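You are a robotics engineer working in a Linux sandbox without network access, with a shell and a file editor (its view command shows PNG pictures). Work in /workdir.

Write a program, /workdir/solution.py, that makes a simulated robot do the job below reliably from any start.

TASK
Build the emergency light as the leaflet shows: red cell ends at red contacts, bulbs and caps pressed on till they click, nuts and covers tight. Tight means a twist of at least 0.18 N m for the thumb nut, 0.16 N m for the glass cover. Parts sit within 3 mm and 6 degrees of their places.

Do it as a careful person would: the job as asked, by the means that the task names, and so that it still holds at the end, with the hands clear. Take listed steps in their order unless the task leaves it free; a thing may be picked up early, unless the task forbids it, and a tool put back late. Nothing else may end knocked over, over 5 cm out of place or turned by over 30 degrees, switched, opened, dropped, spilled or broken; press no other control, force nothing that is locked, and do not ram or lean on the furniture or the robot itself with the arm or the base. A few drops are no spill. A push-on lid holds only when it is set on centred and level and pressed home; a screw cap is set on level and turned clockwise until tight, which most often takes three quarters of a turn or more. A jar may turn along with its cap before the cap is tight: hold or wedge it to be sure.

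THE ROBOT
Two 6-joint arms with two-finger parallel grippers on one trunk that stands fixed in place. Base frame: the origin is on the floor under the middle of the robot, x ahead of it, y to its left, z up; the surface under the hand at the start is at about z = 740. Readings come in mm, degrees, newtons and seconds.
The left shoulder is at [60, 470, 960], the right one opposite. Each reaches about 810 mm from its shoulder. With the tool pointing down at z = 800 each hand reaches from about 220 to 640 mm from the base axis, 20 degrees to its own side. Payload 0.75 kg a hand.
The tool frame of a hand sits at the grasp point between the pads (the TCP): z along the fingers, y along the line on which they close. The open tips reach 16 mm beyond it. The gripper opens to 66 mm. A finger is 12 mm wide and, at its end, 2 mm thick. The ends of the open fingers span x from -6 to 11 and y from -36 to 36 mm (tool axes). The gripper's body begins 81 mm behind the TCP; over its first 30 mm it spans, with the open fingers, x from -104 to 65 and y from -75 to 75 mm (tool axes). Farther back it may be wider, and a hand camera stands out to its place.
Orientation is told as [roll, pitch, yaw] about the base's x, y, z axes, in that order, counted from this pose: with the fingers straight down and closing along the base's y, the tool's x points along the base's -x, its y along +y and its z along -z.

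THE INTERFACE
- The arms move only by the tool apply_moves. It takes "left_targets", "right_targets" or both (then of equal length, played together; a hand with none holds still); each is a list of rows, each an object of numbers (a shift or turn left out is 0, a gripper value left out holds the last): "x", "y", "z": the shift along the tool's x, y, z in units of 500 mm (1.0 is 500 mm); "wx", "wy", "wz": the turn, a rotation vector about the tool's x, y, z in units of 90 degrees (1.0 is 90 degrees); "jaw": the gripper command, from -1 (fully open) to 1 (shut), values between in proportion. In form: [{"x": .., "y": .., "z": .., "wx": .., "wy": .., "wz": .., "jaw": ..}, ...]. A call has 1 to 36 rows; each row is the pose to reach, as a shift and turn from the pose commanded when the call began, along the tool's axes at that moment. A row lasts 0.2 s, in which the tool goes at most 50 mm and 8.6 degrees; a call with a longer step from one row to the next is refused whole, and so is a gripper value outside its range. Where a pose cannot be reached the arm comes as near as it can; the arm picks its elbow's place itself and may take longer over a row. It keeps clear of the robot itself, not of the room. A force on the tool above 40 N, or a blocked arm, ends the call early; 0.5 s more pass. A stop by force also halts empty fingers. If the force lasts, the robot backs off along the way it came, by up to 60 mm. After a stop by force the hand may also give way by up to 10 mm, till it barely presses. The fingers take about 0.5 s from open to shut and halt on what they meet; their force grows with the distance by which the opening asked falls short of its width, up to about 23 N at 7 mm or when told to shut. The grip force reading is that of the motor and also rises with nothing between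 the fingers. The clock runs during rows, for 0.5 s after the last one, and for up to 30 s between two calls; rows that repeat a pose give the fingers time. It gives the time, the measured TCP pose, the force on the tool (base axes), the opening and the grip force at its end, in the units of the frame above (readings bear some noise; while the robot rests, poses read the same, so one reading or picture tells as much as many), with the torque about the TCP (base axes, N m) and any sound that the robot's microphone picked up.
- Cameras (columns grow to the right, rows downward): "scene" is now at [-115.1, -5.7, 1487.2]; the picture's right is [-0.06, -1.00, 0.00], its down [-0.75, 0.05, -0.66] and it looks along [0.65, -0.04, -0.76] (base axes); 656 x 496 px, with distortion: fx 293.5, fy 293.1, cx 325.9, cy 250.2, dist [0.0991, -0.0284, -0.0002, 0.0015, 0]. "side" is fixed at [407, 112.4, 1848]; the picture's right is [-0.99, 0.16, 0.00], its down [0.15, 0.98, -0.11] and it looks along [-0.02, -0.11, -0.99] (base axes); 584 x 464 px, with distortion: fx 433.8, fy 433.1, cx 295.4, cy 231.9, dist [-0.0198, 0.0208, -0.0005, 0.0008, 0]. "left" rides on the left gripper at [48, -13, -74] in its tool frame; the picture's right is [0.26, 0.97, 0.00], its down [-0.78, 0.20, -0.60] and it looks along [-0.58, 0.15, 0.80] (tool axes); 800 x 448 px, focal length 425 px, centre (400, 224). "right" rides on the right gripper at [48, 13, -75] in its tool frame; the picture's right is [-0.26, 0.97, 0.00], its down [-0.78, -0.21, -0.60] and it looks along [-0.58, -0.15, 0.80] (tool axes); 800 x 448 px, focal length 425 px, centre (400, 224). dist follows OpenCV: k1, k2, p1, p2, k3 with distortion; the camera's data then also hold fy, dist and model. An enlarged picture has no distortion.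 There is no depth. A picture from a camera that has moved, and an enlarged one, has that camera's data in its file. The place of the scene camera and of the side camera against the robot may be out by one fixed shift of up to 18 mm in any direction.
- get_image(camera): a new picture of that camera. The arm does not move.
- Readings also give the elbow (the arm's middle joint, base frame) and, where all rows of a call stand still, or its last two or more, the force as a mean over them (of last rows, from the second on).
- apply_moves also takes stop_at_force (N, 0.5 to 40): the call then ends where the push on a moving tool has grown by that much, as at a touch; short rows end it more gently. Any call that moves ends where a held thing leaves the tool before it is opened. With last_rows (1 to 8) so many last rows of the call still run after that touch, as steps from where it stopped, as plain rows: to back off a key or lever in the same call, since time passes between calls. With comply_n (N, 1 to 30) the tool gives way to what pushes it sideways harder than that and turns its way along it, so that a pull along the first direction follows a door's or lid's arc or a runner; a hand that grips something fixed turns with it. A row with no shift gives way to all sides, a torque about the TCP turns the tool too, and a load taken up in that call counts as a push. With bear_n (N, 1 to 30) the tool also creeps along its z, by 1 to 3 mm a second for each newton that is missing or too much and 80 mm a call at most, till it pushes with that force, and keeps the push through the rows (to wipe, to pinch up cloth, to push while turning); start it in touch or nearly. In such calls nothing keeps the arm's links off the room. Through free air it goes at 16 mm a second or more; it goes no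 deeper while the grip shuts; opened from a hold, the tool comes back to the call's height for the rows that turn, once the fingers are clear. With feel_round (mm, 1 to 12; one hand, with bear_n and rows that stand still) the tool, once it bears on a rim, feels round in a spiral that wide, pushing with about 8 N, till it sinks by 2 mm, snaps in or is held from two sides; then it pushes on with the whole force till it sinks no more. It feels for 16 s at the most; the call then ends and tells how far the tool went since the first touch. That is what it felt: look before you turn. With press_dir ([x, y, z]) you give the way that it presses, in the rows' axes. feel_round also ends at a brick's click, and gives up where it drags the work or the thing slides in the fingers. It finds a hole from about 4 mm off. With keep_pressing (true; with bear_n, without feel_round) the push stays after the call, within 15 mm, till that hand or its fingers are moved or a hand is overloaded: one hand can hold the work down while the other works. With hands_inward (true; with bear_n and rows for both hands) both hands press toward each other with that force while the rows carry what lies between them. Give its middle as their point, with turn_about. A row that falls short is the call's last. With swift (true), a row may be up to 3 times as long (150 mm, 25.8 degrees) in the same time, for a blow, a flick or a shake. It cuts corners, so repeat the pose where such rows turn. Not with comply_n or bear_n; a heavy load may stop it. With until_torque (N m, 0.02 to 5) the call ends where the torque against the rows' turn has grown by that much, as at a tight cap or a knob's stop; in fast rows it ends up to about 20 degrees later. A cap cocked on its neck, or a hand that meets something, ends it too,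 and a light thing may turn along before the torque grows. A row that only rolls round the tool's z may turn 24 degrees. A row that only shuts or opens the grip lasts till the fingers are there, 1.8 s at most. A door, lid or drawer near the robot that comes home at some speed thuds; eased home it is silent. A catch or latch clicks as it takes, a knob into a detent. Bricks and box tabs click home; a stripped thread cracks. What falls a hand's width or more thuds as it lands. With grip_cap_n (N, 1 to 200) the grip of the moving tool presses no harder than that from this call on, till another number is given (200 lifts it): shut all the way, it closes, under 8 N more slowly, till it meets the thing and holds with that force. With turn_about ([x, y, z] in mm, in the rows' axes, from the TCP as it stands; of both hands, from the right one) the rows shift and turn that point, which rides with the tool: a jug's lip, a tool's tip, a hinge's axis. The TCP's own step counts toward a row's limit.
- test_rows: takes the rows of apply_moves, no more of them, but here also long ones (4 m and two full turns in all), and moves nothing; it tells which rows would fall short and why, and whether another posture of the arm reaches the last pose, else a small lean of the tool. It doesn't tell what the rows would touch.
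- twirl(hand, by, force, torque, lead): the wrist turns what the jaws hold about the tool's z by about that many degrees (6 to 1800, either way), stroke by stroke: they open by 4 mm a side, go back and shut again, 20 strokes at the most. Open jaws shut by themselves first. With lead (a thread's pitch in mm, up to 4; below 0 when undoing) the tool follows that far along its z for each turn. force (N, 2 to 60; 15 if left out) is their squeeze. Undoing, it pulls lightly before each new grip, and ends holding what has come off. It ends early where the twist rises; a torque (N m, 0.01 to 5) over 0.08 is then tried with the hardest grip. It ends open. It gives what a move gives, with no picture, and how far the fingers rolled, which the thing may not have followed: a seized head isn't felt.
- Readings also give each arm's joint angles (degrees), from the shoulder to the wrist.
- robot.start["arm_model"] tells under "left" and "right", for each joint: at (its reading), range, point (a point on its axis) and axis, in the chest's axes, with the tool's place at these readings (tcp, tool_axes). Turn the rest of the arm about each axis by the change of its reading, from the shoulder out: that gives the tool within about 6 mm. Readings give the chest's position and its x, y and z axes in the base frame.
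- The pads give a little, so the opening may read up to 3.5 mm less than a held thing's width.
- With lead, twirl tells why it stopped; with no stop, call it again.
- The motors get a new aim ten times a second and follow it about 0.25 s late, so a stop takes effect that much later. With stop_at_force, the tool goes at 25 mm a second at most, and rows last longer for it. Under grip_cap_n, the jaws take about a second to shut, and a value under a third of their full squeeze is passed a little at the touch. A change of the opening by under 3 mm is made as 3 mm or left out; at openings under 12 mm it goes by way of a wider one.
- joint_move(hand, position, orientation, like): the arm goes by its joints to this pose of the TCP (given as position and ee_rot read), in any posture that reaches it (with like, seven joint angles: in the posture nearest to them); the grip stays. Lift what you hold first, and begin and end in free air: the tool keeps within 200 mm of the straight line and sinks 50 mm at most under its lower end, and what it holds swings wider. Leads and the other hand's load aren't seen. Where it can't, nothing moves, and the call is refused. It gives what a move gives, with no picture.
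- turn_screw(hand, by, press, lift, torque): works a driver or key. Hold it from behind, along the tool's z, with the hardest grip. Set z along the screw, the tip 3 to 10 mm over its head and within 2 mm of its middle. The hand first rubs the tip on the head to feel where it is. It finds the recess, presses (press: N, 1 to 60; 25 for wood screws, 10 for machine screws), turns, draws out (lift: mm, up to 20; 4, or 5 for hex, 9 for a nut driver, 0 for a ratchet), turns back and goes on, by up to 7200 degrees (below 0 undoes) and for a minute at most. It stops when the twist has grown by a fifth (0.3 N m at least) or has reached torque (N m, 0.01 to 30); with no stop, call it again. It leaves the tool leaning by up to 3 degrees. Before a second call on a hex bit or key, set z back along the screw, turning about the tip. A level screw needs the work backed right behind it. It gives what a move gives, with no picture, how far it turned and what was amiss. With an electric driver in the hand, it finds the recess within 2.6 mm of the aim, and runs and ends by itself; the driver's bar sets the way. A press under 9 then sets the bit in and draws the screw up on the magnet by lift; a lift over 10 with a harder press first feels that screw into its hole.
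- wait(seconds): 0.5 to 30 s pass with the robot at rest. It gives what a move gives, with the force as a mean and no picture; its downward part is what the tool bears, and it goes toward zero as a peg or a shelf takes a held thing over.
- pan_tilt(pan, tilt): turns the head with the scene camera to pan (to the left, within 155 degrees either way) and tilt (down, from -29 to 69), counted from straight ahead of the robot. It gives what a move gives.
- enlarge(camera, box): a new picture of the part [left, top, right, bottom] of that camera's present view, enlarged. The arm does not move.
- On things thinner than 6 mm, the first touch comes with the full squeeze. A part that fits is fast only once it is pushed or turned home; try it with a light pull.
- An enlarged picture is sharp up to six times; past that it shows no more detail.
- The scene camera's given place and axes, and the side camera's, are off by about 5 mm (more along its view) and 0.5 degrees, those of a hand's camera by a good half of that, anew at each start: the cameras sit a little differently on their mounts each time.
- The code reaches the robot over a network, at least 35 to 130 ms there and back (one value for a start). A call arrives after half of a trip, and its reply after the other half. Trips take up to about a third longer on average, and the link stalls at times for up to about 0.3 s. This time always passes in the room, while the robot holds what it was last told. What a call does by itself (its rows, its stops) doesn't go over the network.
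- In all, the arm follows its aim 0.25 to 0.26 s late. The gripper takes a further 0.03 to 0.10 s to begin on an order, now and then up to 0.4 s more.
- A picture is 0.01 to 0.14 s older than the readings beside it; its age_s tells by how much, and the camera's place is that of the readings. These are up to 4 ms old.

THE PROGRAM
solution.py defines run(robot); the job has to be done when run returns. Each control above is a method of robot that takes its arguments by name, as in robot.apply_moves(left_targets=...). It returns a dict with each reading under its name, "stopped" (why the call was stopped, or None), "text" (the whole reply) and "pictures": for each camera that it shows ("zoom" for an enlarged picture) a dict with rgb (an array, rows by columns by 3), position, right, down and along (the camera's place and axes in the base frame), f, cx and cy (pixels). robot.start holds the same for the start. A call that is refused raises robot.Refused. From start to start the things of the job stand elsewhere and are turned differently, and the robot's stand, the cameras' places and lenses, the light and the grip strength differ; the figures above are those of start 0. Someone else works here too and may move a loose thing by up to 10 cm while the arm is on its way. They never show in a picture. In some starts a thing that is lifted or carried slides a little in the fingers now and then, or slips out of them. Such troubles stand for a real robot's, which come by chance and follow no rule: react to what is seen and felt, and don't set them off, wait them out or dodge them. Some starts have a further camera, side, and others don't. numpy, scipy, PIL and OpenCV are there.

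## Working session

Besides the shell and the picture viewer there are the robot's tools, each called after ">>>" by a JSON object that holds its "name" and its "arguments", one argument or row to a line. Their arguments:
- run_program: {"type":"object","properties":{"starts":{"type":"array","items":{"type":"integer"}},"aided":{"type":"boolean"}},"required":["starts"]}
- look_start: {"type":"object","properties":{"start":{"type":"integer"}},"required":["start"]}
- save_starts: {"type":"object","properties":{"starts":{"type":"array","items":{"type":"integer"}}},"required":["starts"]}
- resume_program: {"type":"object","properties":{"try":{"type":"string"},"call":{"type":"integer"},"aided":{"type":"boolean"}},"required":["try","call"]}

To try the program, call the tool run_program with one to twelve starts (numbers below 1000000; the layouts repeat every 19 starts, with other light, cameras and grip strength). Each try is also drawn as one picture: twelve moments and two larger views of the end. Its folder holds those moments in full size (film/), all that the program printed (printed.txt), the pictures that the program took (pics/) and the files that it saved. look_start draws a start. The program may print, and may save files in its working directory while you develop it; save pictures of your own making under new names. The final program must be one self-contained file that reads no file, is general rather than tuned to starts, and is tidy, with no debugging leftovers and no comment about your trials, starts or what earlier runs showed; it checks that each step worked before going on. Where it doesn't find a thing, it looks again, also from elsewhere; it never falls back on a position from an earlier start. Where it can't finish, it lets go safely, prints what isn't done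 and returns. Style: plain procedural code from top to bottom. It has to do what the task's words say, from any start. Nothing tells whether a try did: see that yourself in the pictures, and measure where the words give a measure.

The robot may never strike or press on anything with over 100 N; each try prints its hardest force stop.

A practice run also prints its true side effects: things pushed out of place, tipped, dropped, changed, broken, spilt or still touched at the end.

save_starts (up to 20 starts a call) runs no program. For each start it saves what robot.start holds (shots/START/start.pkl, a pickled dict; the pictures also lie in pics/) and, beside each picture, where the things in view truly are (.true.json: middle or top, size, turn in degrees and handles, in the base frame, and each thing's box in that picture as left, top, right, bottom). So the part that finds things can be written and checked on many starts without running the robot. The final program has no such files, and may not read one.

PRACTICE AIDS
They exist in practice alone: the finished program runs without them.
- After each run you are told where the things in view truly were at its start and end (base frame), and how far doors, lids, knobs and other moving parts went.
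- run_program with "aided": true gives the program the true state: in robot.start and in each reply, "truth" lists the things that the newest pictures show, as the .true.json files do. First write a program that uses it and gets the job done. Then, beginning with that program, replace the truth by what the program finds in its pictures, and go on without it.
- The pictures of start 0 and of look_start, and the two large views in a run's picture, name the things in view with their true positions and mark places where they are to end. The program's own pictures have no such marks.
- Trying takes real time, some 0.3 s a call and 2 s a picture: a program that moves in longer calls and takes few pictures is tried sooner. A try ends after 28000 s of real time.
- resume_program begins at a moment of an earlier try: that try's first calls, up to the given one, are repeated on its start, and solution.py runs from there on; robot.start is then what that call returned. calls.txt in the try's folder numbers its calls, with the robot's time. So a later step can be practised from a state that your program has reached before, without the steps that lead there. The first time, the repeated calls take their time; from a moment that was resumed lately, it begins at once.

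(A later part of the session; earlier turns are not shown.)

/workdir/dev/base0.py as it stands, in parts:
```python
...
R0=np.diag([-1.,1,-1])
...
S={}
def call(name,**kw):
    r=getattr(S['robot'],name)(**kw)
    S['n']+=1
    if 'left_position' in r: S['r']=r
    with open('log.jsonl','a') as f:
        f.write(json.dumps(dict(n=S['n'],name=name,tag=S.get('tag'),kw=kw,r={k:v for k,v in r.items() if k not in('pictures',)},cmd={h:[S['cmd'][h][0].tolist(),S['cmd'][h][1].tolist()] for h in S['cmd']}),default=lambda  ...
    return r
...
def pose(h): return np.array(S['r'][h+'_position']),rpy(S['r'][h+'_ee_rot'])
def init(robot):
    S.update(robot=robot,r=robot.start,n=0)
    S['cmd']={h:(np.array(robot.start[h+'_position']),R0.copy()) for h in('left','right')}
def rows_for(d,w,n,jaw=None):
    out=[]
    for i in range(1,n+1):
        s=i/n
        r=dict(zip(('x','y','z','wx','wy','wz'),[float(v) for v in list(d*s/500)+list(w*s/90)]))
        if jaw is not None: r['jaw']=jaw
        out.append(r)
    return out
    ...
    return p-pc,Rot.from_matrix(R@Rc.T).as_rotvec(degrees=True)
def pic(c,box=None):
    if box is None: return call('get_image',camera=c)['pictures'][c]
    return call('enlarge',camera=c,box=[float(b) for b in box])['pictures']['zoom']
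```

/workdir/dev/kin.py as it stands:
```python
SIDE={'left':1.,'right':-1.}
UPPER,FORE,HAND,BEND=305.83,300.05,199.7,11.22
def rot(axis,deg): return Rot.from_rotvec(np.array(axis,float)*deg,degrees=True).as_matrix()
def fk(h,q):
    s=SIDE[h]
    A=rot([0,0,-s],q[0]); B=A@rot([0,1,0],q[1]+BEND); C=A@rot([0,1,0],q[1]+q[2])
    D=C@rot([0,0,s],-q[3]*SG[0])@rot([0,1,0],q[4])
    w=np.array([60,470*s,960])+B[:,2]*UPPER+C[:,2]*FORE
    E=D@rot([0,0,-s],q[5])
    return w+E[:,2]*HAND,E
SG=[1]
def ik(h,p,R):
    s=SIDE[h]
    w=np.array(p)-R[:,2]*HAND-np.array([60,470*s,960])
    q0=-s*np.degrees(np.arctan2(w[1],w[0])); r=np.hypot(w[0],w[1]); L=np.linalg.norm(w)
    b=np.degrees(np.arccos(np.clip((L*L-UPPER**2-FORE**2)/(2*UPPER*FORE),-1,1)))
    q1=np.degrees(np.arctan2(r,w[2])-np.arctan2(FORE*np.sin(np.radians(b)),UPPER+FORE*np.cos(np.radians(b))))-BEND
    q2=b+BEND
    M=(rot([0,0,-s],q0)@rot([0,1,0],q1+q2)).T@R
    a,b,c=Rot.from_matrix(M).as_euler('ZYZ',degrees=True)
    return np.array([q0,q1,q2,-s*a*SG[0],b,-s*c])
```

>>> {"name": "run_program", "arguments": {
  "starts": [0]
}}

```text
start 0: the program ran to its end; ended at 142 s after 162 calls; force stops 0; side effects: none; picture: runs/005_start0/film.png
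truly, at the start (base frame, mm): emergency light housing middle [493.0, -6.0, 770.0], turned -102.0 degrees; battery cell middle [331.0, 426.0, 749.0], turned 174.0 degrees; battery cell middle [500.0, 296.0, 754.0], turned 0.0 degrees; battery cell middle [500.0, 254.0, 754.0], turned 0.0 degrees; battery cell middle [341.0, 189.0, 749.0], turned -2.0 degrees; charger module middle [246.0, 323.0, 754.0], turned -158.0 degrees; mains terminal middle [286.0, 251.0, 749.0], turned -81.0 degrees; surge module middle [566.0, 391.0, 752.0], turned 28.0 degrees; front plate middle [280.0, -9.0, 765.0], turned -88.0 degrees; spot reflector middle [345.0, -327.0, 757.0], turned -176.0 degrees; spot reflector middle [535.0, -324.0, 757.0], turned 98.0 degrees; thumb nut middle [269.0, 176.0, 752.0], turned 88.0 degrees; spot bulb middle [363.0, -193.0, 753.0], turned -20.0 degrees; glass cover middle [487.0, -219.0, 760.0], turned -73.0 degrees; thumb nut middle [325.0, 338.0, 752.0], turned 99.0 degrees; spot bulb middle [269.0, -227.0, 753.0], turned -85.0 degrees
truly, at the end (base frame, mm): emergency light housing middle [493.0, -6.0, 770.0], turned -102.0 degrees; battery cell middle [331.0, 426.0, 749.0], turned 174.0 degrees; battery cell middle [500.0, 296.0, 754.0], turned 0.0 degrees; battery cell middle [500.0, 254.0, 754.0], turned 0.0 degrees; battery cell middle [341.0, 189.0, 749.0], turned -2.0 degrees; charger module middle [246.0, 323.0, 754.0], turned -158.0 degrees; mains terminal middle [286.0, 251.0, 749.0], turned -81.0 degrees; surge module middle [566.0, 391.0, 752.0], turned 28.0 degrees; front plate middle [280.0, -9.0, 765.0], turned -88.0 degrees; spot reflector middle [345.0, -327.0, 757.0], turned -176.0 degrees; spot reflector middle [535.0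, -324.0, 757.0], turned 98.0 degrees; thumb nut middle [269.0, 176.0, 752.0], turned 88.0 degrees; spot bulb middle [363.0, -193.0, 753.0], turned -20.0 degrees; glass cover middle [487.0, -219.0, 760.0], turned -73.0 degrees; thumb nut middle [325.0, 338.0, 752.0], turned 99.0 degrees; spot bulb middle [269.0, -227.0, 753.0], turned -85.0 degrees
8] [ 0.5   1.2  -0.01] [3.9, -2.3, -0.7] [0.15, 0.37, 0.06] 
j4 -0.80 -0.59 147 dq [-0.03  0.84  0.24 -0.17  0.21  0.18] e [-3.78  2.26 -6.32] [0.6  1.14 0.1 ] [2.5, -0.5, 0.2] [0.1, 0.35, 0.01] 
j4  0.00 -0.44 148 dq [-0.04  0.78  0.29  0.06 -0.44 -0.08] e [-2.1  1.  -6.1] [ 0.2  0.6 -0. ] [4.8, -3.1, -2.0] [-0.2, -0.36, 0.03] 
j5  0.40  0.03 149 dq [-0.03  0.81  0.23 -0.09 -0.15 -0.37] e [-2.6  1.5 -6.1] [ 0.4  0.8 -0.4] [2.4, -0.7, -2.5] [-0.19, -0.35, 0.06] 
j5  0.80  0.01 150 dq [-0.06  0.79  0.25  0.04 -0.18 -0.79] e [-2.6  1.4 -6. ] [ 0.29  0.8  -0.7 ] [4.8, -1.7, -0.8] [0.19, 0.2, -0.08] 
j5  1.20  0.65 151 dq [-0.07  0.78  0.29  0.12 -0.35 -0.55] e [-2.4  1.1 -6.1] [ 0.19  0.7  -0.4 ] [6.5, -2.3, 2.4] [0.22, 0.35, -0.07] 
j5  1.60  1.16 152 dq [-0.05  0.79  0.28 -0.03  0.14 -0.44] e [-3.8  2.  -6.1] [ 0.47  1.11 -0.4 ] [-1.5, 0.8, -1.7] [-0.07, -0.1, -0.04] 
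j5  2.40  1.79 153 dq [-0.03  0.78  0.29  0.12  0.1  -0.61] e [-3.9  1.5 -6.1] [ 0.36  1.11 -0.5 ] [2.5, -0.3, -1.1] [0.13, 0.11, -0.07] 
j5  2.00  1.79 154 dq [-0.03  0.78  0.29  0.12  0.1  -0.21] e [-3.9  1.5 -6.1] [ 0.36  1.11 -0.1 ] [2.2, -1.6, -0.5] [0.11, 0.09, -0.07] 
j5  1.60  1.56 155 dq [-0.07  0.76  0.35  0.24  0.02 -0.04] e [-4.   1.5 -6.2] [0.27 1.11 0.2 ] [2.7, -1.0, -0.2] [0.09, 0.07, -0.06] 
j5  1.20  1.31 156 dq [-0.03  0.77  0.36 -0.08 -0.02  0.11] e [-3.8  2.  -6.3] [0.48 1.01 0.1 ] [-0.4, 0.5, -1.8] [0.03, -0.03, -0.04] 
j5  0.80  0.68 157 dq [-0.05  0.81  0.29  0.09  0.06 -0.12] e [-3.8  1.7 -6.3] [ 0.38  1.11 -0.  ] [0.7, -0.3, -2.2] [-0.01, -0.21, -0.05] 
j5  0.40  0.33 158 dq [-0.02  0.8   0.29  0.08  0.08 -0.07] e [-3.9  1.5 -6.2] [ 0.39  1.1  -0.  ] [1.3, -0.3, -1.5] [0.08, 0.08, -0.02] 
j5  0.00 -0.29 159 dq [-0.06  0.74  0.31  0.19  0.08 -0.29] e [-3.9  1.5 -5.9] [ 0.3  1.1 -0.1] [2.7, -0.9, -0.3] [0.12, 0.15, -0.04] 
j5 -0.80 -0.84 160 dq [-0.02  0.74  0.31  0.17  0.08 -0.04] e [-4.   1.3 -5.9] [0.31 1.1  0.1 ] [-2.5, 0.9, -1.5] [0.05, -0.04, -0.02] 
j5  0.00 -0.21 161 dq [-0.08  0.78  0.29 -0.12  0.04 -0.21] e [-3.4  2.3 -6.1] [ 0.5  1.  -0.2] [-0.4, 1.2, -1.7] [-0.1, -0.2, 0.08] 
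{'stopped': None, 'text': 'left hand would fall short: row 1 (row 1: joint 2 at its end (1 is at the shoulder); short by 254.0 mm and 0.0 degrees; no clear posture reaches the last pose from here)', 'left hand would fall short': 'row 1 (row 1: joint 2 at its end (1 is at the shoulder); short by 254.0 mm and 0.0 degrees; no clear posture reaches the last pose from here)', 'pictures': {}}
```

```bash
cd /workdir; d=$(ls -d runs/*|tail -1); cat $d/printed.txt | cut -c1-150 | head -130; tail -1 $d/printed.txt
```

```text
time: 1.7
left_position: [341.8, 87.7, 1002.9]
left_ee_rot: [0.8, 0.5, -0.2]
left_wrist_force: [1.6, -1.8, 1.8]
left_torque: [0.2, 0.26, -0.03]
left_finger_gap: 66.0
left_gripper_force: 0.2
left_joint angles: [53.6, 24.5, 0.0, 66.7, -0.1, 89.9, 53.4]
left_elbow: [166.1, 326.0, 1208.1]
right_position: [299.7, -379.0, 995.8]
right_ee_rot: [-0.4, 1.0, 0.0]
right_wrist_force: [8.4, 3.8, 3.0]
right_torque: [-0.11, 0.22, -0.01]
right_finger_gap: 66.0
right_gripper_force: 0.0
right_joint angles: [20.7, -17.2, 0.0, 120.4, 0.0, 77.9, 20.6]
right_elbow: [30.0, -480.9, 1264.2]
chest position: [-0.1, 0.1, 960.0]
chest axes: [[1.0, 0.0, 0.0], [0.0, 1.0, 0.0], [0.0, 0.0, 1.0]]
head pan, tilt: [-3.6, 49.0]
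jm 2 dq [ 0.16  0.34 -0.02 -0.05  0.4   0.27] e [-2.1  0.6 -3. ] [0.6 0.4 0.1] [1.8, -2.3, 4.9] [0.23, 0.24, 0.06] 
wait 3 dq [ 0.14  0.55 -0.07 -0.03  0.38  0.25] e [-2.   0.7 -4.6] [0.7 0.5 0.1] [-0.4, 0.7, 5.3] [0.22, 0.29, 0.02] 
[52.03 37.86 67.73  0.   74.41 52.03]
j0  0.10  0.14 4 dq [ 0.04  0.54  0.02 -0.03  0.3   0.25] e [-1.38  1.36 -5.  ] [0.7 0.5 0.2] [-4.7, 6.1, 2.1] [0.0, 0.05, -0.02] 
j0  0.20  0.16 5 dq [-0.04  0.49  0.13 -0.03  0.24  0.27] e [-0.97  2.01 -5.1 ] [0.7 0.5 0.3] [-0.1, -0.7, 1.6] [0.02, 0.11, -0.02] 
j0  0.30  0.19 6 dq [-0.11  0.54  0.11 -0.1   0.28  0.21] e [-0.35  2.67 -5.5 ] [0.8 0.5 0.3] [-7.4, 10.7, 1.0] [-0.31, -0.22, 0.06] 
j0  0.40  0.23 7 dq [-0.17  0.55  0.13 -0.1   0.26  0.15] e [ 0.07  3.02 -5.6 ] [0.8 0.5 0.3] [-2.2, 3.3, 1.8] [-0.09, 0.02, 0.04] 
j0  0.60  0.48 8 dq [-0.12  0.67 -0.02 -0.02  0.34  0.09] e [-0.39  2.33 -6.  ] [0.81 0.59 0.2 ] [-7.5, 8.7, 1.2] [-0.21, -0.16, -0.02] 
j0  0.50  0.49 9 dq [-0.01  0.67  0.01 -0.02  0.32  0.09] e [-1.21  1.78 -6.1 ] [0.8  0.59 0.1 ] [0.8, -0.4, 2.0] [0.04, 0.12, 0.04] 
j0  0.40  0.52 10 dq [ 0.12  0.73 -0.09 -0.08  0.43  0.13] e [-1.93  1.22 -6.2 ] [ 0.9   0.59 -0.  ] [1.4, -2.6, 3.6] [0.1, 0.13, 0.06] 
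j0  0.30  0.51 11 dq [ 0.21  0.73 -0.04 -0.08  0.39  0.13] e [-2.65  0.77 -6.4 ] [ 0.9   0.59 -0.1 ] [-3.0, 3.6, 1.0] [0.04, 0.05, 0.03] 
j0  0.20  0.42 12 dq [ 0.22  0.74 -0.04 -0.08  0.38  0.03] e [-2.67  0.71 -6.5 ] [ 0.9  0.6 -0.2] [-2.6, 2.5, 3.1] [0.05, 0.06, 0.05] 
j0  0.10  0.28 13 dq [ 0.18  0.68  0.08 -0.09  0.32 -0.1 ] e [-2.58  1.16 -6.5 ] [ 0.9  0.6 -0.3] [0.8, -2.2, 3.4] [0.3, 0.11, 0.01] 
j0  0.00  0.14 14 dq [ 0.14  0.71  0.08  0.04  0.14 -0.07] e [-2.3  0.6 -6.8] [ 0.7  0.6 -0.2] [3.3, -4.9, 3.5] [0.41, 0.17, -0.02] 
j0 -0.20 -0.04 15 dq [ 0.16  0.77  0.03  0.12  0.18 -0.08] e [-2.63  0.38 -7.1 ] [ 0.7  0.7 -0.2] [-0.1, -1.7, 2.7] [0.16, 0.06, -0.04] 
j0  0.00 -0.04 16 dq [-0.04  0.7   0.26  0.06  0.09 -0.06] e [-1.5  2.2 -7.7] [ 0.8  0.7 -0. ] [2.8, -3.1, 2.6] [0.26, 0.09, -0.03] 
j1  0.15  0.74 17 dq [-0.05  0.59  0.38  0.12 -0.14 -0.09] e [-1.37  1.83 -7.24] [ 0.58  0.61 -0.  ] [5.7, -6.0, 4.1] [0.34, 0.16, -0.06] 
j1  0.30  0.73 18 dq [-0.06  0.43  0.43  0.12 -0.18 -0.1 ] e [-1.24  1.76 -6.08] [ 0.46  0.52 -0.  ] [3.1, -3.4, 3.2] [0.09, 0.13, 0.04] 
j1  0.45  0.79 19 dq [-0.08  0.34  0.52  0.14 -0.18 -0.13] e [-1.3   2.09 -5.62] [ 0.45  0.52 -0.01] [3.3, -4.2, 4.9] [0.27, 0.28, 0.04] 
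j1  0.60  0.71 20 dq [-0.07  0.11  0.97  0.14 -0.56 -0.12] e [-1.77  2.52 -5.86] [ 0.33  0.43 -0.  ] [3.6, -3.4, 3.8] [0.22, 0.26, 0.02] 
j1  0.90  1.13 21 dq [-0.06  0.23  0.9  -0.18 -0.51  0.08] e [-0.99  3.16 -6.54] [0.59 0.25 0.09] [-6.4, 8.2, 1.4] [-0.29, -0.15, 0.03] 
j1  0.75  1.14 22 dq [-0.08  0.39  0.88 -0.16 -0.36  0.05] e [-1.33  3.74 -7.9 ] [0.81 0.44 0.09] [-6.3, 9.4, -0.1] [-0.36, -0.17, 0.0] 
j1  0.60  1.12 23 dq [-0.04  0.52  0.94 -0.07 -0.34  0.07] e [-2.17  3.82 -9.36] [0.93 0.63 0.09] [-8.0, 11.0, -0.7] [-0.21, -0.29, -0.05] 
j1  0.45  1.11 24 dq [-0.03  0.66  0.79 -0.06 -0.03  0.07] e [-2.6   4.09 -9.82] [1.14 0.82 0.09] [-9.6, 13.2, -0.8] [-0.24, -0.28, 0.0] 
j1  0.30  1.13 25 dq [-0.03  0.83  0.68 -0.04  0.18  0.06] e [ -2.94   4.46 -10.88] [1.36 1.02 0.08] [-9.6, 12.7, -1.6] [-0.26, -0.29, -0.02] 
j1  0.15  1.12 26 dq [-0.05  0.97  0.64  0.11  0.22  0.1 ] e [ -3.27   4.33 -11.94] [1.38 1.21 0.18] [-2.4, 3.2, -1.8] [0.13, 0.04, -0.01] 
j1  0.00  1.09 27 dq [-0.04  1.09  0.59  0.09  0.16  0.12] e [ -3.1   4.1 -12.8] [1.4  1.2  0.19] [-7.3, 8.7, -4.1] [-0.19, -0.31, -0.02] 
j1 -0.30  1.19 28 dq [-0.06  1.49  0.45  0.09  0.2   0.09] e [ -2.95   4.22 -15.72] [1.63 1.39 0.19] [-2.6, 3.7, -3.7] [-0.11, 0.06, 0.01] 
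j1  0.00  1.21 29 dq [-0.06  1.21  0.38  0.07  0.12  0.01] e [ -2.3   3.4 -12.8] [1.3  1.1  0.09] [1.7, -1.4, 0.1] [0.25, 0.32, 0.05] 
j2  0.40  0.49 30 dq [-0.05  1.12  0.09  0.05 -0.05  0.02] e [ -0.99   1.75 -10.59] [0.88 0.75 0.09] [8.2, -10.0, 0.5] [0.16, 0.3, 0.03] 
j2  0.80  0.69 31 dq [-0.05  1.15 -0.11  0.03  0.08  0.13] e [-0.67  1.39 -9.79] [0.87 0.71 0.18] [6.7, -8.7, 0.9] [-0.16, -0.03, 0.03] 
j2  1.20  1.12 32 dq [-0.04  1.12 -0.08  0.    0.04  0.14] e [-0.65  1.42 -9.61] [0.85 0.66 0.18] [6.4, -8.0, 0.6] [-0.07, 0.01, -0.03] 
j2  1.60  1.36 33 dq [-0.06  1.12 -0.24  0.04  0.08  0.1 ] e [-0.21  0.94 -8.84] [0.74 0.62 0.17] [5.4, -8.4, 1.0] [-0.15, -0.09, -0.01] 
j2  2.40  2.63 34 dq [-0.06  1.11  0.23  0.02 -0.18  0.08] e [ -1.12   2.25 -10.94] [0.91 0.73 0.15] [6.8, -8.7, -0.1] [0.01, 0.09, 0.0] 
j2  2.00  2.58 35 dq [-0.06  1.1   0.58  0.06  0.16  0.06] e [ -3.07   4.45 -12.48] [1.42 1.17 0.14] [-7.4, 10.0, -3.2] [-0.29, -0.19, 0.03] 
j2  1.60  2.31 36 dq [-0.06  1.13  0.71 -0.03  0.33  0.09] e [ -3.61   5.64 -13.44] [1.74 1.32 0.14] [-6.4, 7.9, -2.9] [0.02, 0.17, 0.01] 
j2  1.20  2.30 37 dq [-0.02  1.09  1.1   0.    0.03  0.13] e [ -4.45   6.02 -15.01] [1.75 1.36 0.15] [-3.4, 5.3, -3.2] [0.06, -0.05, -0.02] 
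j2  0.80  1.72 38 dq [-0.05  1.03  0.92  0.16  0.15  0.07] e [ -4.27   5.29 -13.69] [1.57 1.41 0.16] [-3.3, 3.1, -2.3] [0.18, 0.03, -0.02] 
j2  0.40  1.46 39 dq [-0.05  1.08  1.06  0.12  0.08  0.09] e [ -4.49   5.75 -14.89] [1.68 1.46 0.17] [-2.1, 2.9, -2.1] [0.33, 0.2, -0.01] 
j2  0.00  1.22 40 dq [-0.04  1.09  1.22 -0.02 -0.17  0.15] e [ -4.1   5.9 -15.9] [1.7  1.3  0.18] [-3.5, 4.3, -2.2] [0.28, 0.31, 0.03] 
j2 -0.80 -0.17 41 dq [-0.03  1.12  0.63 -0.1  -0.01  0.09] e [ -2.39   4.06 -13.36] [1.43 0.99 0.1 ] [-6.8, 9.7, -3.2] [-0.37, -0.18, 0.03] 
j2  0.00  0.00 42 dq [-0.04  1.09  0.    0.06 -0.03  0.13] e [-0.8  1.3 -9.9] [0.8 0.7 0.2] [6.6, -8.2, 1.7] [0.25, 0.09, -0.03] 
j3  0.40  0.23 43 dq [-0.05  1.16 -0.09 -0.17  0.11  0.08] e [ -0.24   1.93 -10.1 ] [1.04 0.6  0.08] [3.6, -3.6, 0.7] [-0.09, -0.16, -0.04] 
j3  0.80  0.52 44 dq [-0.05  1.01  0.19 -0.28 -0.05  0.1 ] e [ -0.29   2.66 -10.12] [1.07 0.5  0.07] [2.0, -4.5, 0.4] [-0.08, -0.17, 0.01] 
j3  1.20  1.07 45 dq [-0.04  1.06  0.34 -0.13 -0.11  0.15] e [ -1.13   2.79 -11.34] [1.1  0.69 0.16] [8.6, -10.5, 0.9] [0.32, 0.2, 0.01] 
j3  1.60  1.59 46 dq [-0.04  1.04  0.44 -0.01 -0.17  0.11] e [ -1.58   2.72 -11.57] [1.04 0.79 0.15] [5.7, -8.0, 0.3] [0.17, -0.03, -0.03] 
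j3  2.40  2.05 47 dq [-0.04  1.09  0.39 -0.35 -0.09  0.09] e [ -0.78   3.49 -11.86] [1.3  0.58 0.03] [5.9, -7.9, 0.7] [0.14, 0.01, -0.01] 
j3  2.00  2.11 48 dq [-0.05  1.02  0.51  0.11 -0.23 -0.04] e [ -1.93   2.66 -11.81] [0.97 0.89 0.04] [3.1, -3.7, -0.5] [0.05, -0.07, 0.03] 
j3  1.60  2.04 49 dq [-0.04  1.08  0.41  0.44 -0.1  -0.02] e [ -2.88   1.92 -11.77] [0.83 1.19 0.15] [1.6, -4.0, -0.6] [-0.17, -0.03, 0.02] 
j3  1.20  1.29 50 dq [-0.01  1.02  0.47  0.09 -0.15  0.12] e [ -2.23   2.49 -11.54] [1.   0.89 0.16] [1.0, -1.8, -1.3] [-0.26, -0.09, 0.01] 
j3  0.80  0.63 51 dq [-0.02  1.04  0.42 -0.17 -0.11  0.19] e [ -1.39   3.06 -11.52] [1.17 0.7  0.17] [1.5, -2.0, -0.3] [-0.08, 0.06, 0.05] 
j3  0.40  0.63 52 dq [-0.01  1.03  0.46  0.23 -0.14  0.2 ] e [ -2.54   2.23 -11.6 ] [0.93 1.   0.28] [2.8, -4.0, 0.9] [0.02, 0.07, 0.03] 
j3  0.00 -0.05 53 dq [-0.05  1.02  0.49 -0.05 -0.15  0.05] e [ -1.6   3.1 -11.7] [1.1  0.8  0.09] [-4.0, 5.6, -2.0] [-0.38, -0.18, 0.05] 
j3 -0.80 -0.70 54 dq [-0.07  1.04  0.41  0.1   0.06 -0.08] e [ -2.12   3.15 -11.42] [1.13 1.   0.02] [-8.0, 10.0, -2.1] [-0.35, -0.16, 0.03] 
j3  0.00 -0.24 55 dq [-0.03  1.02  0.45 -0.24  0.13 -0.08] e [ -1.7   4.  -11.4] [ 1.4   0.8  -0.11] [-8.4, 10.3, -2.4] [-0.26, -0.31, 0.0] 
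j4  0.40  0.42 56 dq [-0.02  1.03  0.34 -0.14  0.02  0.01] e [ -1.54   3.   -11.  ] [ 1.18  0.75 -0.01] [-6.4, 9.2, -1.5] [-0.21, -0.3, -0.01] 
j4  0.80  0.42 57 dq [-0.02  1.03  0.34 -0.14 -0.38  0.01] e [ -0.68   1.9  -11.02] [ 0.87  0.51 -0.01] [4.3, -6.6, 0.5] [0.06, -0.05, -0.02] 
j4  1.20  1.00 58 dq [-0.03  1.06  0.3  -0.07 -0.2  -0.04] e [ -1.03   2.2  -11.04] [ 0.95  0.66 -0.02] [-4.1, 4.4, -2.0] [-0.3, -0.11, 0.0] 
j4  1.60  1.61 59 dq [-0.05  1.05  0.34 -0.06  0.01 -0.07] e [ -1.47   3.   -11.08] [ 1.14  0.82 -0.04] [-5.9, 7.0, -2.2] [-0.33, -0.21, -0.01] 
j4  2.40  2.13 60 dq [-0.01  1.03  0.35 -0.07 -0.27 -0.04] e [ -1.15   2.01 -10.88] [ 0.91  0.62 -0.05] [-1.4, 3.2, -0.5] [-0.32, -0.16, -0.02] 
j4  2.00  2.27 61 dq [-0.02  1.02  0.35 -0.05  0.27 -0.06] e [ -2.31   3.51 -10.72] [ 1.32  0.97 -0.06] [-8.2, 10.6, -1.5] [-0.36, -0.19, -0.04] 
j4  1.60  2.14 62 dq [-0.01  1.04  0.1  -0.02  0.54  0.05] e [-2.27  3.2  -9.68] [1.34 1.02 0.05] [-9.3, 12.6, -2.3] [-0.12, -0.2, -0.03] 
j4  1.20  1.48 63 dq [-0.01  1.02  0.14 -0.03  0.28 -0.03] e [-1.83  2.6  -9.84] [ 1.15  0.86 -0.03] [1.8, -2.6, 1.0] [0.23, 0.3, -0.01] 
j4  0.80  1.42 64 dq [-0.01  1.04  0.1   0.03  0.62 -0.05] e [-2.58  3.3  -9.82] [ 1.37  1.11 -0.03] [-2.5, 2.4, 1.4] [0.32, 0.15, -0.01] 
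j4  0.40  0.73 65 dq [-0.03  1.03  0.09  0.09  0.33 -0.06] e [-1.94  2.4  -9.7 ] [ 1.08  0.95 -0.01] [2.2, -2.9, 0.9] [0.26, 0.32, 0.02] 
j4  0.00  0.75 66 dq [-0.03  1.06  0.03  0.09  0.75 -0.07] e [-2.7  3.4 -9.7] [ 1.4   1.2  -0.01] [-8.7, 11.6, -1.3] [-0.14, 0.05, 0.06] 
j4 -0.80 -0.42 67 dq [-0.    1.03  0.11 -0.06  0.38  0.01] e [-1.92  2.8  -9.92] [ 1.23  0.89 -0.  ] [2.2, -4.0, 1.5] [0.22, 0.3, 0.0] 
j4  0.00 -0.08 68 dq [-0.01  1.03  0.13 -0.08 -0.08  0.01] e [ -0.9   1.7 -10. ] [ 0.9  0.6 -0. ] [-0.4, 1.7, -1.9] [-0.3, -0.19, 0.0] 
j5  0.40  0.02 69 dq [-0.04  1.06  0.08  0.14 -0.02 -0.38] e [ -1.3   1.4 -10. ] [ 0.8   0.8  -0.31] [-1.5, 1.7, -1.4] [-0.22, -0.28, -0.02] 
j5  0.80  0.13 70 dq [-0.03  1.05  0.11  0.15 -0.04 -0.67] e [ -1.4   1.4 -10.1] [ 0.79  0.81 -0.61] [-1.0, 1.0, -0.2] [-0.25, -0.29, -0.06] 
j5  1.20  0.83 71 dq [-0.01  1.02  0.48  0.18 -0.23 -0.37] e [ -2.3   2.1 -11.6] [ 0.88  0.92 -0.31] [4.7, -7.9, 1.0] [0.19, 0.24, -0.03] 
j5  1.60  1.13 72 dq [-0.01  1.02  0.48  0.19 -0.24 -0.47] e [ -2.3   2.1 -11.6] [ 0.88  0.92 -0.41] [2.0, -3.3, -1.1] [-0.15, -0.03, 0.02] 
j5  2.40  2.06 73 dq [ 0.    0.95  0.59  0.13 -0.35 -0.34] e [ -2.3   2.2 -11.6] [ 0.87  0.83 -0.31] [1.1, -2.0, -0.8] [-0.18, -0.02, 0.0] 
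j5  2.00  2.20 74 dq [ 0.03  1.02  0.48  0.07 -0.22  0.2 ] e [ -2.3   2.2 -11.6] [0.97 0.84 0.19] [2.1, -2.1, -1.4] [-0.17, -0.05, 0.03] 
j5  1.60  1.79 75 dq [ 0.01  1.01  0.48  0.06 -0.21  0.19] e [ -2.2   2.3 -11.5] [0.98 0.83 0.19] [1.9, -1.7, -0.9] [-0.16, -0.01, 0.1] 
j5  1.20  1.49 76 dq [ 0.02  1.01  0.48  0.05 -0.21  0.29] e [ -2.2   2.3 -11.5] [0.98 0.82 0.29] [2.8, -2.4, -0.8] [-0.21, -0.03, 0.04] 
j5  0.80  1.20 77 dq [ 0.02  1.01  0.48  0.04 -0.21  0.4 ] e [ -2.2   2.3 -11.5] [0.99 0.82 0.39] [-2.5, 4.0, -3.1] [-0.31, -0.14, 0.06] 
j5  0.40  0.70 78 dq [ 0.01  1.01  0.45  0.03 -0.18  0.3 ] e [ -2.1   2.3 -11.4] [0.99 0.81 0.29] [-1.5, 2.3, -1.7] [-0.18, 0.01, 0.05] 
j5  0.00  0.49 79 dq [ 0.01  1.    0.48  0.03 -0.19  0.49] e [ -2.1   2.4 -11.4] [1.   0.8  0.49] [2.3, -2.8, 0.5] [-0.01, 0.13, 0.01] 
j5 -0.80 -0.50 80 dq [ 0.01  0.98  0.51  0.   -0.21  0.3 ] e [ -2.1   2.5 -11.4] [1.01 0.79 0.29] [6.3, -9.1, 0.7] [0.19, 0.24, 0.05] 
j5  0.00 -0.10 81 dq [ 0.01  0.99  0.52  0.01 -0.22 -0.1 ] e [ -2.1   2.5 -11.5] [ 1.    0.8  -0.11] [2.2, -2.6, 0.4] [0.0, 0.11, 0.04] 
jm 82 dq [ 0.16  1.49 -0.06 -0.02  0.09  0.27] e [-3.5  0.4 -9.3] [0.6  1.4  0.09] [12.2, -5.2, -5.6] [0.12, 0.34, 0.05] 
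wait 83 dq [0.11 1.4  0.07 0.1  0.02 0.03] e [-3.9  0.6 -9.2] [ 0.5   1.4  -0.01] [11.0, -3.8, -4.4] [0.04, 0.33, 0.05] 
[ 22.38  16.89 114.93   0.    48.18  22.38]
j0  0.10  0.14 84 dq [ 0.04  1.37  0.12  0.05 -0.09  0.1 ] e [-3.56  1.09 -9.2 ] [0.5  1.3  0.09] [11.6, -4.8, -5.0] [0.11, 0.39, 0.02] 
j0  0.20  0.13 85 dq [-0.07  1.35  0.15  0.05 -0.11  0.09] e [-3.41  1.79 -9.2 ] [0.5  1.3  0.19] [9.0, -4.1, -3.9] [0.09, 0.28, 0.04] 
j0  0.30  0.13 86 dq [-0.17  1.34  0.14  0.05 -0.09  0.09] e [-3.16  2.38 -9.1 ] [0.5  1.3  0.29] [9.4, -4.1, -3.0] [0.11, 0.27, 0.04] 
j0  0.40  0.20 87 dq [-0.2   1.31  0.17  0.05 -0.08  0.07] e [-3.21  2.57 -9.  ] [0.51 1.3  0.29] [11.5, -4.6, -3.9] [0.12, 0.36, 0.04] 
j0  0.60  0.44 88 dq [-0.16  1.33  0.18  0.05 -0.12  0.1 ] e [-3.32  2.35 -9.2 ] [0.51 1.3  0.29] [11.3, -4.0, -4.4] [0.08, 0.3, 0.04] 
j0  0.50  0.45 89 dq [-0.05  1.31  0.2   0.05 -0.11  0.11] e [-3.67  1.76 -9.1 ] [0.51 1.3  0.19] [8.6, -4.4, -4.6] [0.08, 0.23, 0.02] 
j0  0.40  0.43 90 dq [ 0.03  1.3   0.21  0.05 -0.12  0.1 ] e [-3.91  1.27 -9.1 ] [0.51 1.3  0.09] [10.7, -3.6, -4.4] [0.09, 0.3, 0.04] 
j0  0.30  0.44 91 dq [ 0.14  1.29  0.23  0.05 -0.12  0.1 ] e [-4.26  0.68 -9.1 ] [ 0.51  1.3  -0.01] [8.7, -4.9, -3.4] [0.11, 0.28, 0.03] 
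j0  0.20  0.39 92 dq [ 0.19  1.27  0.23  0.04 -0.11 -0.14] e [-4.41  0.39 -9.  ] [ 0.51  1.3  -0.31] [7.1, -3.6, -4.7] [0.05, 0.2, 0.04] 
j0  0.10  0.36 93 dq [ 0.26  1.27  0.23  0.04 -0.11 -0.08] e [-4.56 -0.01 -9.  ] [ 0.51  1.3  -0.31] [7.9, -3.1, -4.4] [0.08, 0.21, 0.01] 
j0  0.00  0.12 94 dq [ 0.12  1.22  0.23  0.04 -0.06 -0.11] e [-4.3  0.8 -8.7] [ 0.5   1.3  -0.21] [9.0, -3.9, -4.7] [0.07, 0.28, 0.0] 
j0 -0.20 -0.01 95 dq [ 0.19  1.23  0.24  0.04 -0.08 -0.05] e [-4.49  0.41 -8.8 ] [ 0.5   1.3  -0.21] [8.9, -3.7, -3.8] [0.05, 0.27, 0.05] 
j0  0.00 -0.00 96 dq [-0.    1.21  0.26  0.04 -0.08 -0.04] e [-4.1  1.6 -8.7] [ 0.5   1.3  -0.01] [9.0, -2.6, -4.3] [0.07, 0.24, 0.03] 
j1  0.15  1.16 97 dq [-0.03  1.01  0.34  0.12 -0.24 -0.11] e [-3.68  1.37 -7.74] [ 0.34  1.06 -0.  ] [2.3, -0.6, -2.1] [-0.01, -0.17, -0.04] 
j1  0.30  1.15 98 dq [-0.01  0.85  0.32  0.12 -0.21 -0.09] e [-3.37  1.14 -6.68] [ 0.29  0.92 -0.  ] [0.4, -0.7, -2.6] [0.02, -0.25, -0.05] 
j1  0.45  1.18 99 dq [-0.01  0.73  0.27  0.12 -0.19 -0.09] e [-2.85  0.91 -5.72] [ 0.23  0.78 -0.  ] [5.3, -1.6, 0.6] [0.18, 0.34, -0.02] 
j1  0.60  1.17 100 dq [ 0.01  0.57  0.3  -0.08 -0.04  0.06] e [-3.02  1.37 -4.76] [ 0.37  0.75 -0.01] [-0.6, 0.5, -1.1] [-0.24, -0.33, 0.03] 
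j1  0.90  1.17 101 dq [ 0.01  0.27  0.3  -0.08 -0.04  0.06] e [-2.37  1.11 -2.84] [ 0.26  0.47 -0.01] [2.1, -1.0, 3.2] [0.05, 0.28, 0.03] 
j1  0.75  1.17 102 dq [ 0.02  0.42  0.32 -0.08 -0.06  0.07] e [-2.8   1.24 -3.9 ] [ 0.31  0.61 -0.01] [2.1, -1.0, 2.0] [-0.01, 0.27, 0.03] 
j1  0.60  1.17 103 dq [ 0.03  0.57  0.35 -0.08 -0.09  0.07] e [-3.22  1.37 -4.96] [ 0.37  0.75 -0.01] [-3.3, 1.2, 1.4] [-0.12, -0.11, 0.04] 
j1  0.45  1.15 104 dq [-0.1   0.7   0.41  0.04 -0.17 -0.14] e [-3.45  2.01 -6.02] [ 0.33  0.88 -0.01] [4.5, -2.0, -1.6] [0.15, 0.21, -0.03] 
j1  0.30  1.15 105 dq [-0.1   0.85  0.41  0.04 -0.17 -0.14] e [-3.77  2.14 -6.98] [ 0.39  1.02 -0.01] [0.6, -0.6, -2.7] [-0.01, -0.16, -0.03] 
j1  0.15  1.19 106 dq [-0.08  1.04  0.32  0.02  0.11 -0.1 ] e [-4.48  2.37 -7.84] [ 0.54  1.36 -0.01] [-2.3, 0.9, -3.7] [-0.08, -0.39, -0.03] 
j1  0.00  1.16 107 dq [-0.07  1.16  0.37 -0.03 -0.01 -0.06] e [-4.7  2.5 -8.8] [ 0.6   1.4  -0.01] [4.3, -2.5, -2.5] [0.1, 0.36, 0.02] 
j1 -0.30  1.13 108 dq [-0.09  1.43  0.35  0.07  0.23 -0.14] e [ -5.92   2.86 -10.43] [ 0.71  1.88 -0.01] [4.3, -3.3, -6.8] [-0.04, 0.07, 0.01] 
j1  0.00  0.96 109 dq [-0.05  0.96  0.39 -0.13 -0.01  0.03] e [-4.3  2.5 -7.6] [ 0.6   1.2  -0.01] [4.8, -2.1, -3.2] [0.07, 0.19, 0.06] 
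{'stopped': None, 'text': 'left hand would fall short: row 1 (row 1: joint 2 at its end (1 is at the shoulder); short by 254.0 mm and 0.0 degrees; no clear posture reaches the last pose from here)', 'left hand would fall short': 'row 1 (row 1: joint 2 at its end (1 is at the shoulder); short by 254.0 mm and 0.0 degrees; no clear posture reaches the last pose from here)', 'pictures': {}}
```

```bash
cd /workdir; python3 - <<'EOF'
s=open('dev/base0.py').read()
s=s.replace('''def pic(c,box=None):
    if box is None: return call('get_image',camera=c)['pictures'][c]
    return call('enlarge',camera=c,box=[float(b) for b in box])['pictures']['zoom']
''','''def pic(c,box=None):
    if box is None: p=call('get_image',camera=c)['pictures'][c]
    else: p=call('enlarge',camera=c,box=[float(b) for b in box])['pictures']['zoom']
    S['np']=S.get('np',0)+1
    import pickle
    pickle.dump(dict(p,rgb=cv2.imencode('.png',p['rgb'])[1],cam=c,tag=S.get('tag'),r={k:v for k,v in S['r'].items() if k not in('pictures','text')}),open(f"p{S['np']:04d}.pkl",'wb'))
    return p
''')
open('dev/base0.py','w').write(s)
EOF
cat > dev/mv.py <<'EOF'
def rq(h): return ik(h,*pose(h))
def jm(h,p,R):
    a=Rot.from_matrix(R@R0).as_euler('xyz',degrees=True)
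    r=call('joint_move',hand=h,position=list(map(float,p)),orientation=list(map(float,a)))
    S['cmd'][h]=(np.array(p,float),R); return r
def ok(h,p,R,m=25):
    q=ik(h,p,R); return q[2]>m and q[2]<165 and -100<q[4]<120 and abs(q[5])<170 and q[1]<68 and q[4]>10
def jpath(h,p,R,jaw=None,hold=1,**kw):
    p0,Rc=S['cmd'][h]; qa=ik(h,p0,Rc); qb=ik(h,p,R)
    for n in range(1,37):
        P=[fk(h,qa+(qb-qa)*i/n) for i in range(n+1)]
        if all(np.linalg.norm(a[0]-b[0])<45 and Rot.from_matrix(a[1].T@b[1]).magnitude()<.145 for a,b in zip(P,P[1:])): break
    rows=[rows_for(Rc.T@(a-p0),Rot.from_matrix(Rc.T@b).as_rotvec(degrees=True),1,jaw)[0] for a,b in P[1:]]
    rows+=[rows[-1]]*hold
    S['cmd'][h]=(np.array(p,float),R)
    r=call('apply_moves',**{h+'_targets':rows},**kw)
    if 'reach' in r['text'] or r['stopped']: print('!!',r['stopped'],[l for l in r['text'].split('\n') if 'reach' in l])
    return r
CAMP={'left':np.array([48,-13,-74.5]),'right':np.array([48,13,-74.5])}
def viewpose(h,target,yaw,pitch,d):
    R=rot([0,0,1],yaw)@rot([0,1,0],-pitch)@R0
    ray=np.array([-.34,.15*SIDE[h],.93]); ray/=np.linalg.norm(ray)
    return np.array(target)-R@(CAMP[h]+ray*d),R
def proj(p,X):
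    v=np.array(X)-p['position']; return np.array([p['cx'],p['cy']])+p['f']*np.array([v@p['right'],v@p['down']])/(v@p['along'])
EOF
cat > dev/e3.py <<'EOF'
def run(robot):
    init(robot)
    jm('left',[300,380,1000],R0); jm('right',[300,-380,1000],R0)
    S['tag']='scene'; p=pic('scene')
    for X,w in (([416,4,770],120),([234,-50,765],130)):
        c=proj(p,X); pic('scene',[c[0]-w/2,c[1]-w*.38,c[0]+w/2,c[1]+w*.38])
    rng=np.random.default_rng(0)
    for h in ('right','left'):
        s=SIDE[h]
        for name,T in (('housing',[416,4,760]),('plate',[234,-50,765])):
            for yaw,pitch,d in ((0,0,300),(-50*s,0,280),(-90*s,0,300),(-90*s,30,260),(-45*s,35,280),(0,-15,240),(40*s,0,260),(-130*s,10,260),(-20*s,10,200),(-60*s,-15,230),(-60*s,20,350)):
                P,R=viewpose(h,T,yaw,pitch,d)
                if not ok(h,P,R) or P[0]<200+max(0,900-P[2])*0 or P[2]<845: continue
                jpath(h,P,R,jaw=-1,hold=3); S['tag']=name
                pic(h); pic(h,[150,0,650,280])
        jpath(h,[300,380*s,1000],R0)
        things={'right':dict(reflector=[493,-322,757],bulb=[357,-222,753],cover=[569,-231,760]),'left':dict(nut=[344,355,752],terminal=[386,259,749],charger=[324,207,754],surge=[249,299,752],cell=[576,342,749],rack=[466,268,750])}[h]
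        for name,T in things.items():
            n=0
            for yaw,pitch,d in ((0,0,170),(-90*s,35,190),(-60*s,0,170),(90*s,30,190),(-30*s,40,190),(-140*s,20,190),(-90*s,0,170)):
                P,R=viewpose(h,T,yaw,pitch,d)
                if not ok(h,P,R) or P[0]<240 or P[2]<800 or n>3: continue
                n+=1
                jpath(h,P+[0,0,50],R,jaw=-1); jpath(h,P,R,hold=3); S['tag']=name
                pic(h); pic(h,[250,0,550,190]); jpath(h,P+[0,0,50],R)
        jpath(h,[300,380*s,1000],R0)
EOF
cat dev/base0.py dev/kin.py dev/mv.py dev/e3.py > solution.py
```

```text
(no output)
```

>>> {"name": "run_program", "arguments": {
  "starts": [5]
}}

```text
start 5: the program ran to its end; ended at 321 s after 248 calls; force stops 0; side effects: none; picture: runs/006_start5/film.png
truly, at the start (base frame, mm): emergency light housing middle [416.0, 4.0, 770.0], turned -90.0 degrees; battery cell middle [576.0, 342.0, 749.0], turned 63.0 degrees; battery cell middle [463.0, 289.0, 754.0], turned 9.0 degrees; battery cell middle [470.0, 248.0, 754.0], turned 9.0 degrees; battery cell middle [539.0, 232.0, 749.0], turned -73.0 degrees; charger module middle [324.0, 207.0, 754.0], turned 161.0 degrees; mains terminal middle [386.0, 259.0, 749.0], turned -8.0 degrees; surge module middle [249.0, 299.0, 752.0], turned -29.0 degrees; front plate middle [234.0, -50.0, 765.0], turned -97.0 degrees; spot reflector middle [265.0, -336.0, 757.0], turned 53.0 degrees; spot reflector middle [493.0, -322.0, 757.0], turned -40.0 degrees; thumb nut middle [324.0, 276.0, 752.0], turned -89.0 degrees; spot bulb middle [357.0, -222.0, 753.0], turned 70.0 degrees; glass cover middle [569.0, -231.0, 760.0], turned -31.0 degrees; thumb nut middle [344.0, 355.0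, 752.0], turned -160.0 degrees; spot bulb middle [338.0, -297.0, 753.0], turned 144.0 degrees
truly, at the end (base frame, mm): emergency light housing middle [416.0, 4.0, 770.0], turned -90.0 degrees; battery cell middle [576.0, 342.0, 749.0], turned 63.0 degrees; battery cell middle [463.0, 289.0, 754.0], turned 9.0 degrees; battery cell middle [470.0, 248.0, 754.0], turned 9.0 degrees; battery cell middle [539.0, 232.0, 749.0], turned -73.0 degrees; charger module middle [324.0, 207.0, 754.0], turned 161.0 degrees; mains terminal middle [386.0, 259.0, 749.0], turned -8.0 degrees; surge module middle [249.0, 299.0, 752.0], turned -29.0 degrees; front plate middle [234.0, -50.0, 765.0], turned -97.0 degrees; spot reflector middle [265.0, -336.0, 757.0], turned 53.0 degrees; spot reflector middle [493.0, -322.0, 757.0], turned -40.0 degrees; thumb nut middle [324.0, 276.0, 752.0], turned -89.0 degrees; spot bulb middle [357.0, -222.0, 753.0], turned 70.0 degrees; glass cover middle [569.0, -231.0, 760.0], turned -31.0 degrees; thumb nut middle [344.0, 355.0, 752.0], turned -160.0 degrees; spot bulb middle [338.0, -297.0, 753.0], turned 144.0 degrees
```

```bash
cd /workdir; cat runs/006_start5/printed.txt | head; cat > dev/dv.py <<'EOF'
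import pickle,glob,cv2,numpy as np,os
from PIL import Image
def load(f):
    p=pickle.load(open(f,'rb')); p['rgb']=cv2.imdecode(p['rgb'],1); p['file']=f; return p
def loadrun(d): return [load(f) for f in sorted(glob.glob(d+'/p*.pkl'))]
def sheet(ims,out,cols=3,scale=1.,labels=None):
    ims=[cv2.resize(np.ascontiguousarray(i),None,fx=scale,fy=scale,interpolation=cv2.INTER_AREA if scale<=1 else cv2.INTER_CUBIC) for i in ims]
    w=max(i.shape[1] for i in ims);h=max(i.shape[0] for i in ims); rows=-(-len(ims)//cols)
    M=np.zeros((h*rows,w*cols,3),np.uint8)
    for k,i in enumerate(ims):
        y,x=k//cols*h,k%cols*w; M[y:y+i.shape[0],x:x+i.shape[1]]=i
        cv2.putText(M,str(labels[k] if labels else k),(x+3,y+14),0,.5,(255,255,0),1,cv2.LINE_AA)
    Image.fromarray(M).save(out)
EOF
python3 - <<'EOF'
exec(open('dev/dv.py').read())
P=loadrun('runs/006_start5')
print([(i,p['cam'][0],p['tag']) for i,p in enumerate(P) if i%2])
k=[i for i,p in enumerate(P) if p['tag'] not in('housing','plate','scene') and p['f']>500]
sheet([P[i]['rgb'] for i in k],'v/a.png',6,.41,k)
EOF
```

```text
[(1, 's', 'scene'), (3, 'r', 'housing'), (5, 'r', 'housing'), (7, 'r', 'housing'), (9, 'r', 'housing'), (11, 'r', 'housing'), (13, 'r', 'housing'), (15, 'r', 'housing'), (17, 'r', 'plate'), (19, 'r', 'plate'), (21, 'r', 'plate'), (23, 'r', 'plate'), (25, 'r', 'plate'), (27, 'r', 'plate'), (29, 'r', 'reflector'), (31, 'r', 'reflector'), (33, 'r', 'reflector'), (35, 'r', 'reflector'), (37, 'r', 'bulb'), (39, 'r', 'bulb'), (41, 'r', 'bulb'), (43, 'r', 'bulb'), (45, 'r', 'cover'), (47, 'r', 'cover'), (49, 'r', 'cover'), (51, 'r', 'cover'), (53, 'l', 'housing'), (55, 'l', 'housing'), (57, 'l', 'housing'), (59, 'l', 'housing'), (61, 'l', 'housing'), (63, 'l', 'housing'), (65, 'l', 'housing'), (67, 'l',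 'plate'), (69, 'l', 'plate'), (71, 'l', 'plate'), (73, 'l', 'nut'), (75, 'l', 'nut'), (77, 'l', 'nut'), (79, 'l', 'nut'), (81, 'l', 'terminal'), (83, 'l', 'terminal'), (85, 'l', 'terminal'), (87, 'l', 'terminal'), (89, 'l', 'charger'), (91, 'l', 'charger'), (93, 'l', 'charger'), (95, 'l', 'charger'), (97, 'l', 'surge'), (99, 'l', 'surge'), (101, 'l', 'cell'), (103, 'l', 'cell'), (105, 'l', 'cell'), (107, 'l', 'cell'), (109, 'l', 'rack'), (111, 'l', 'rack'), (113, 'l', 'rack'), (115, 'l', 'rack')]
```

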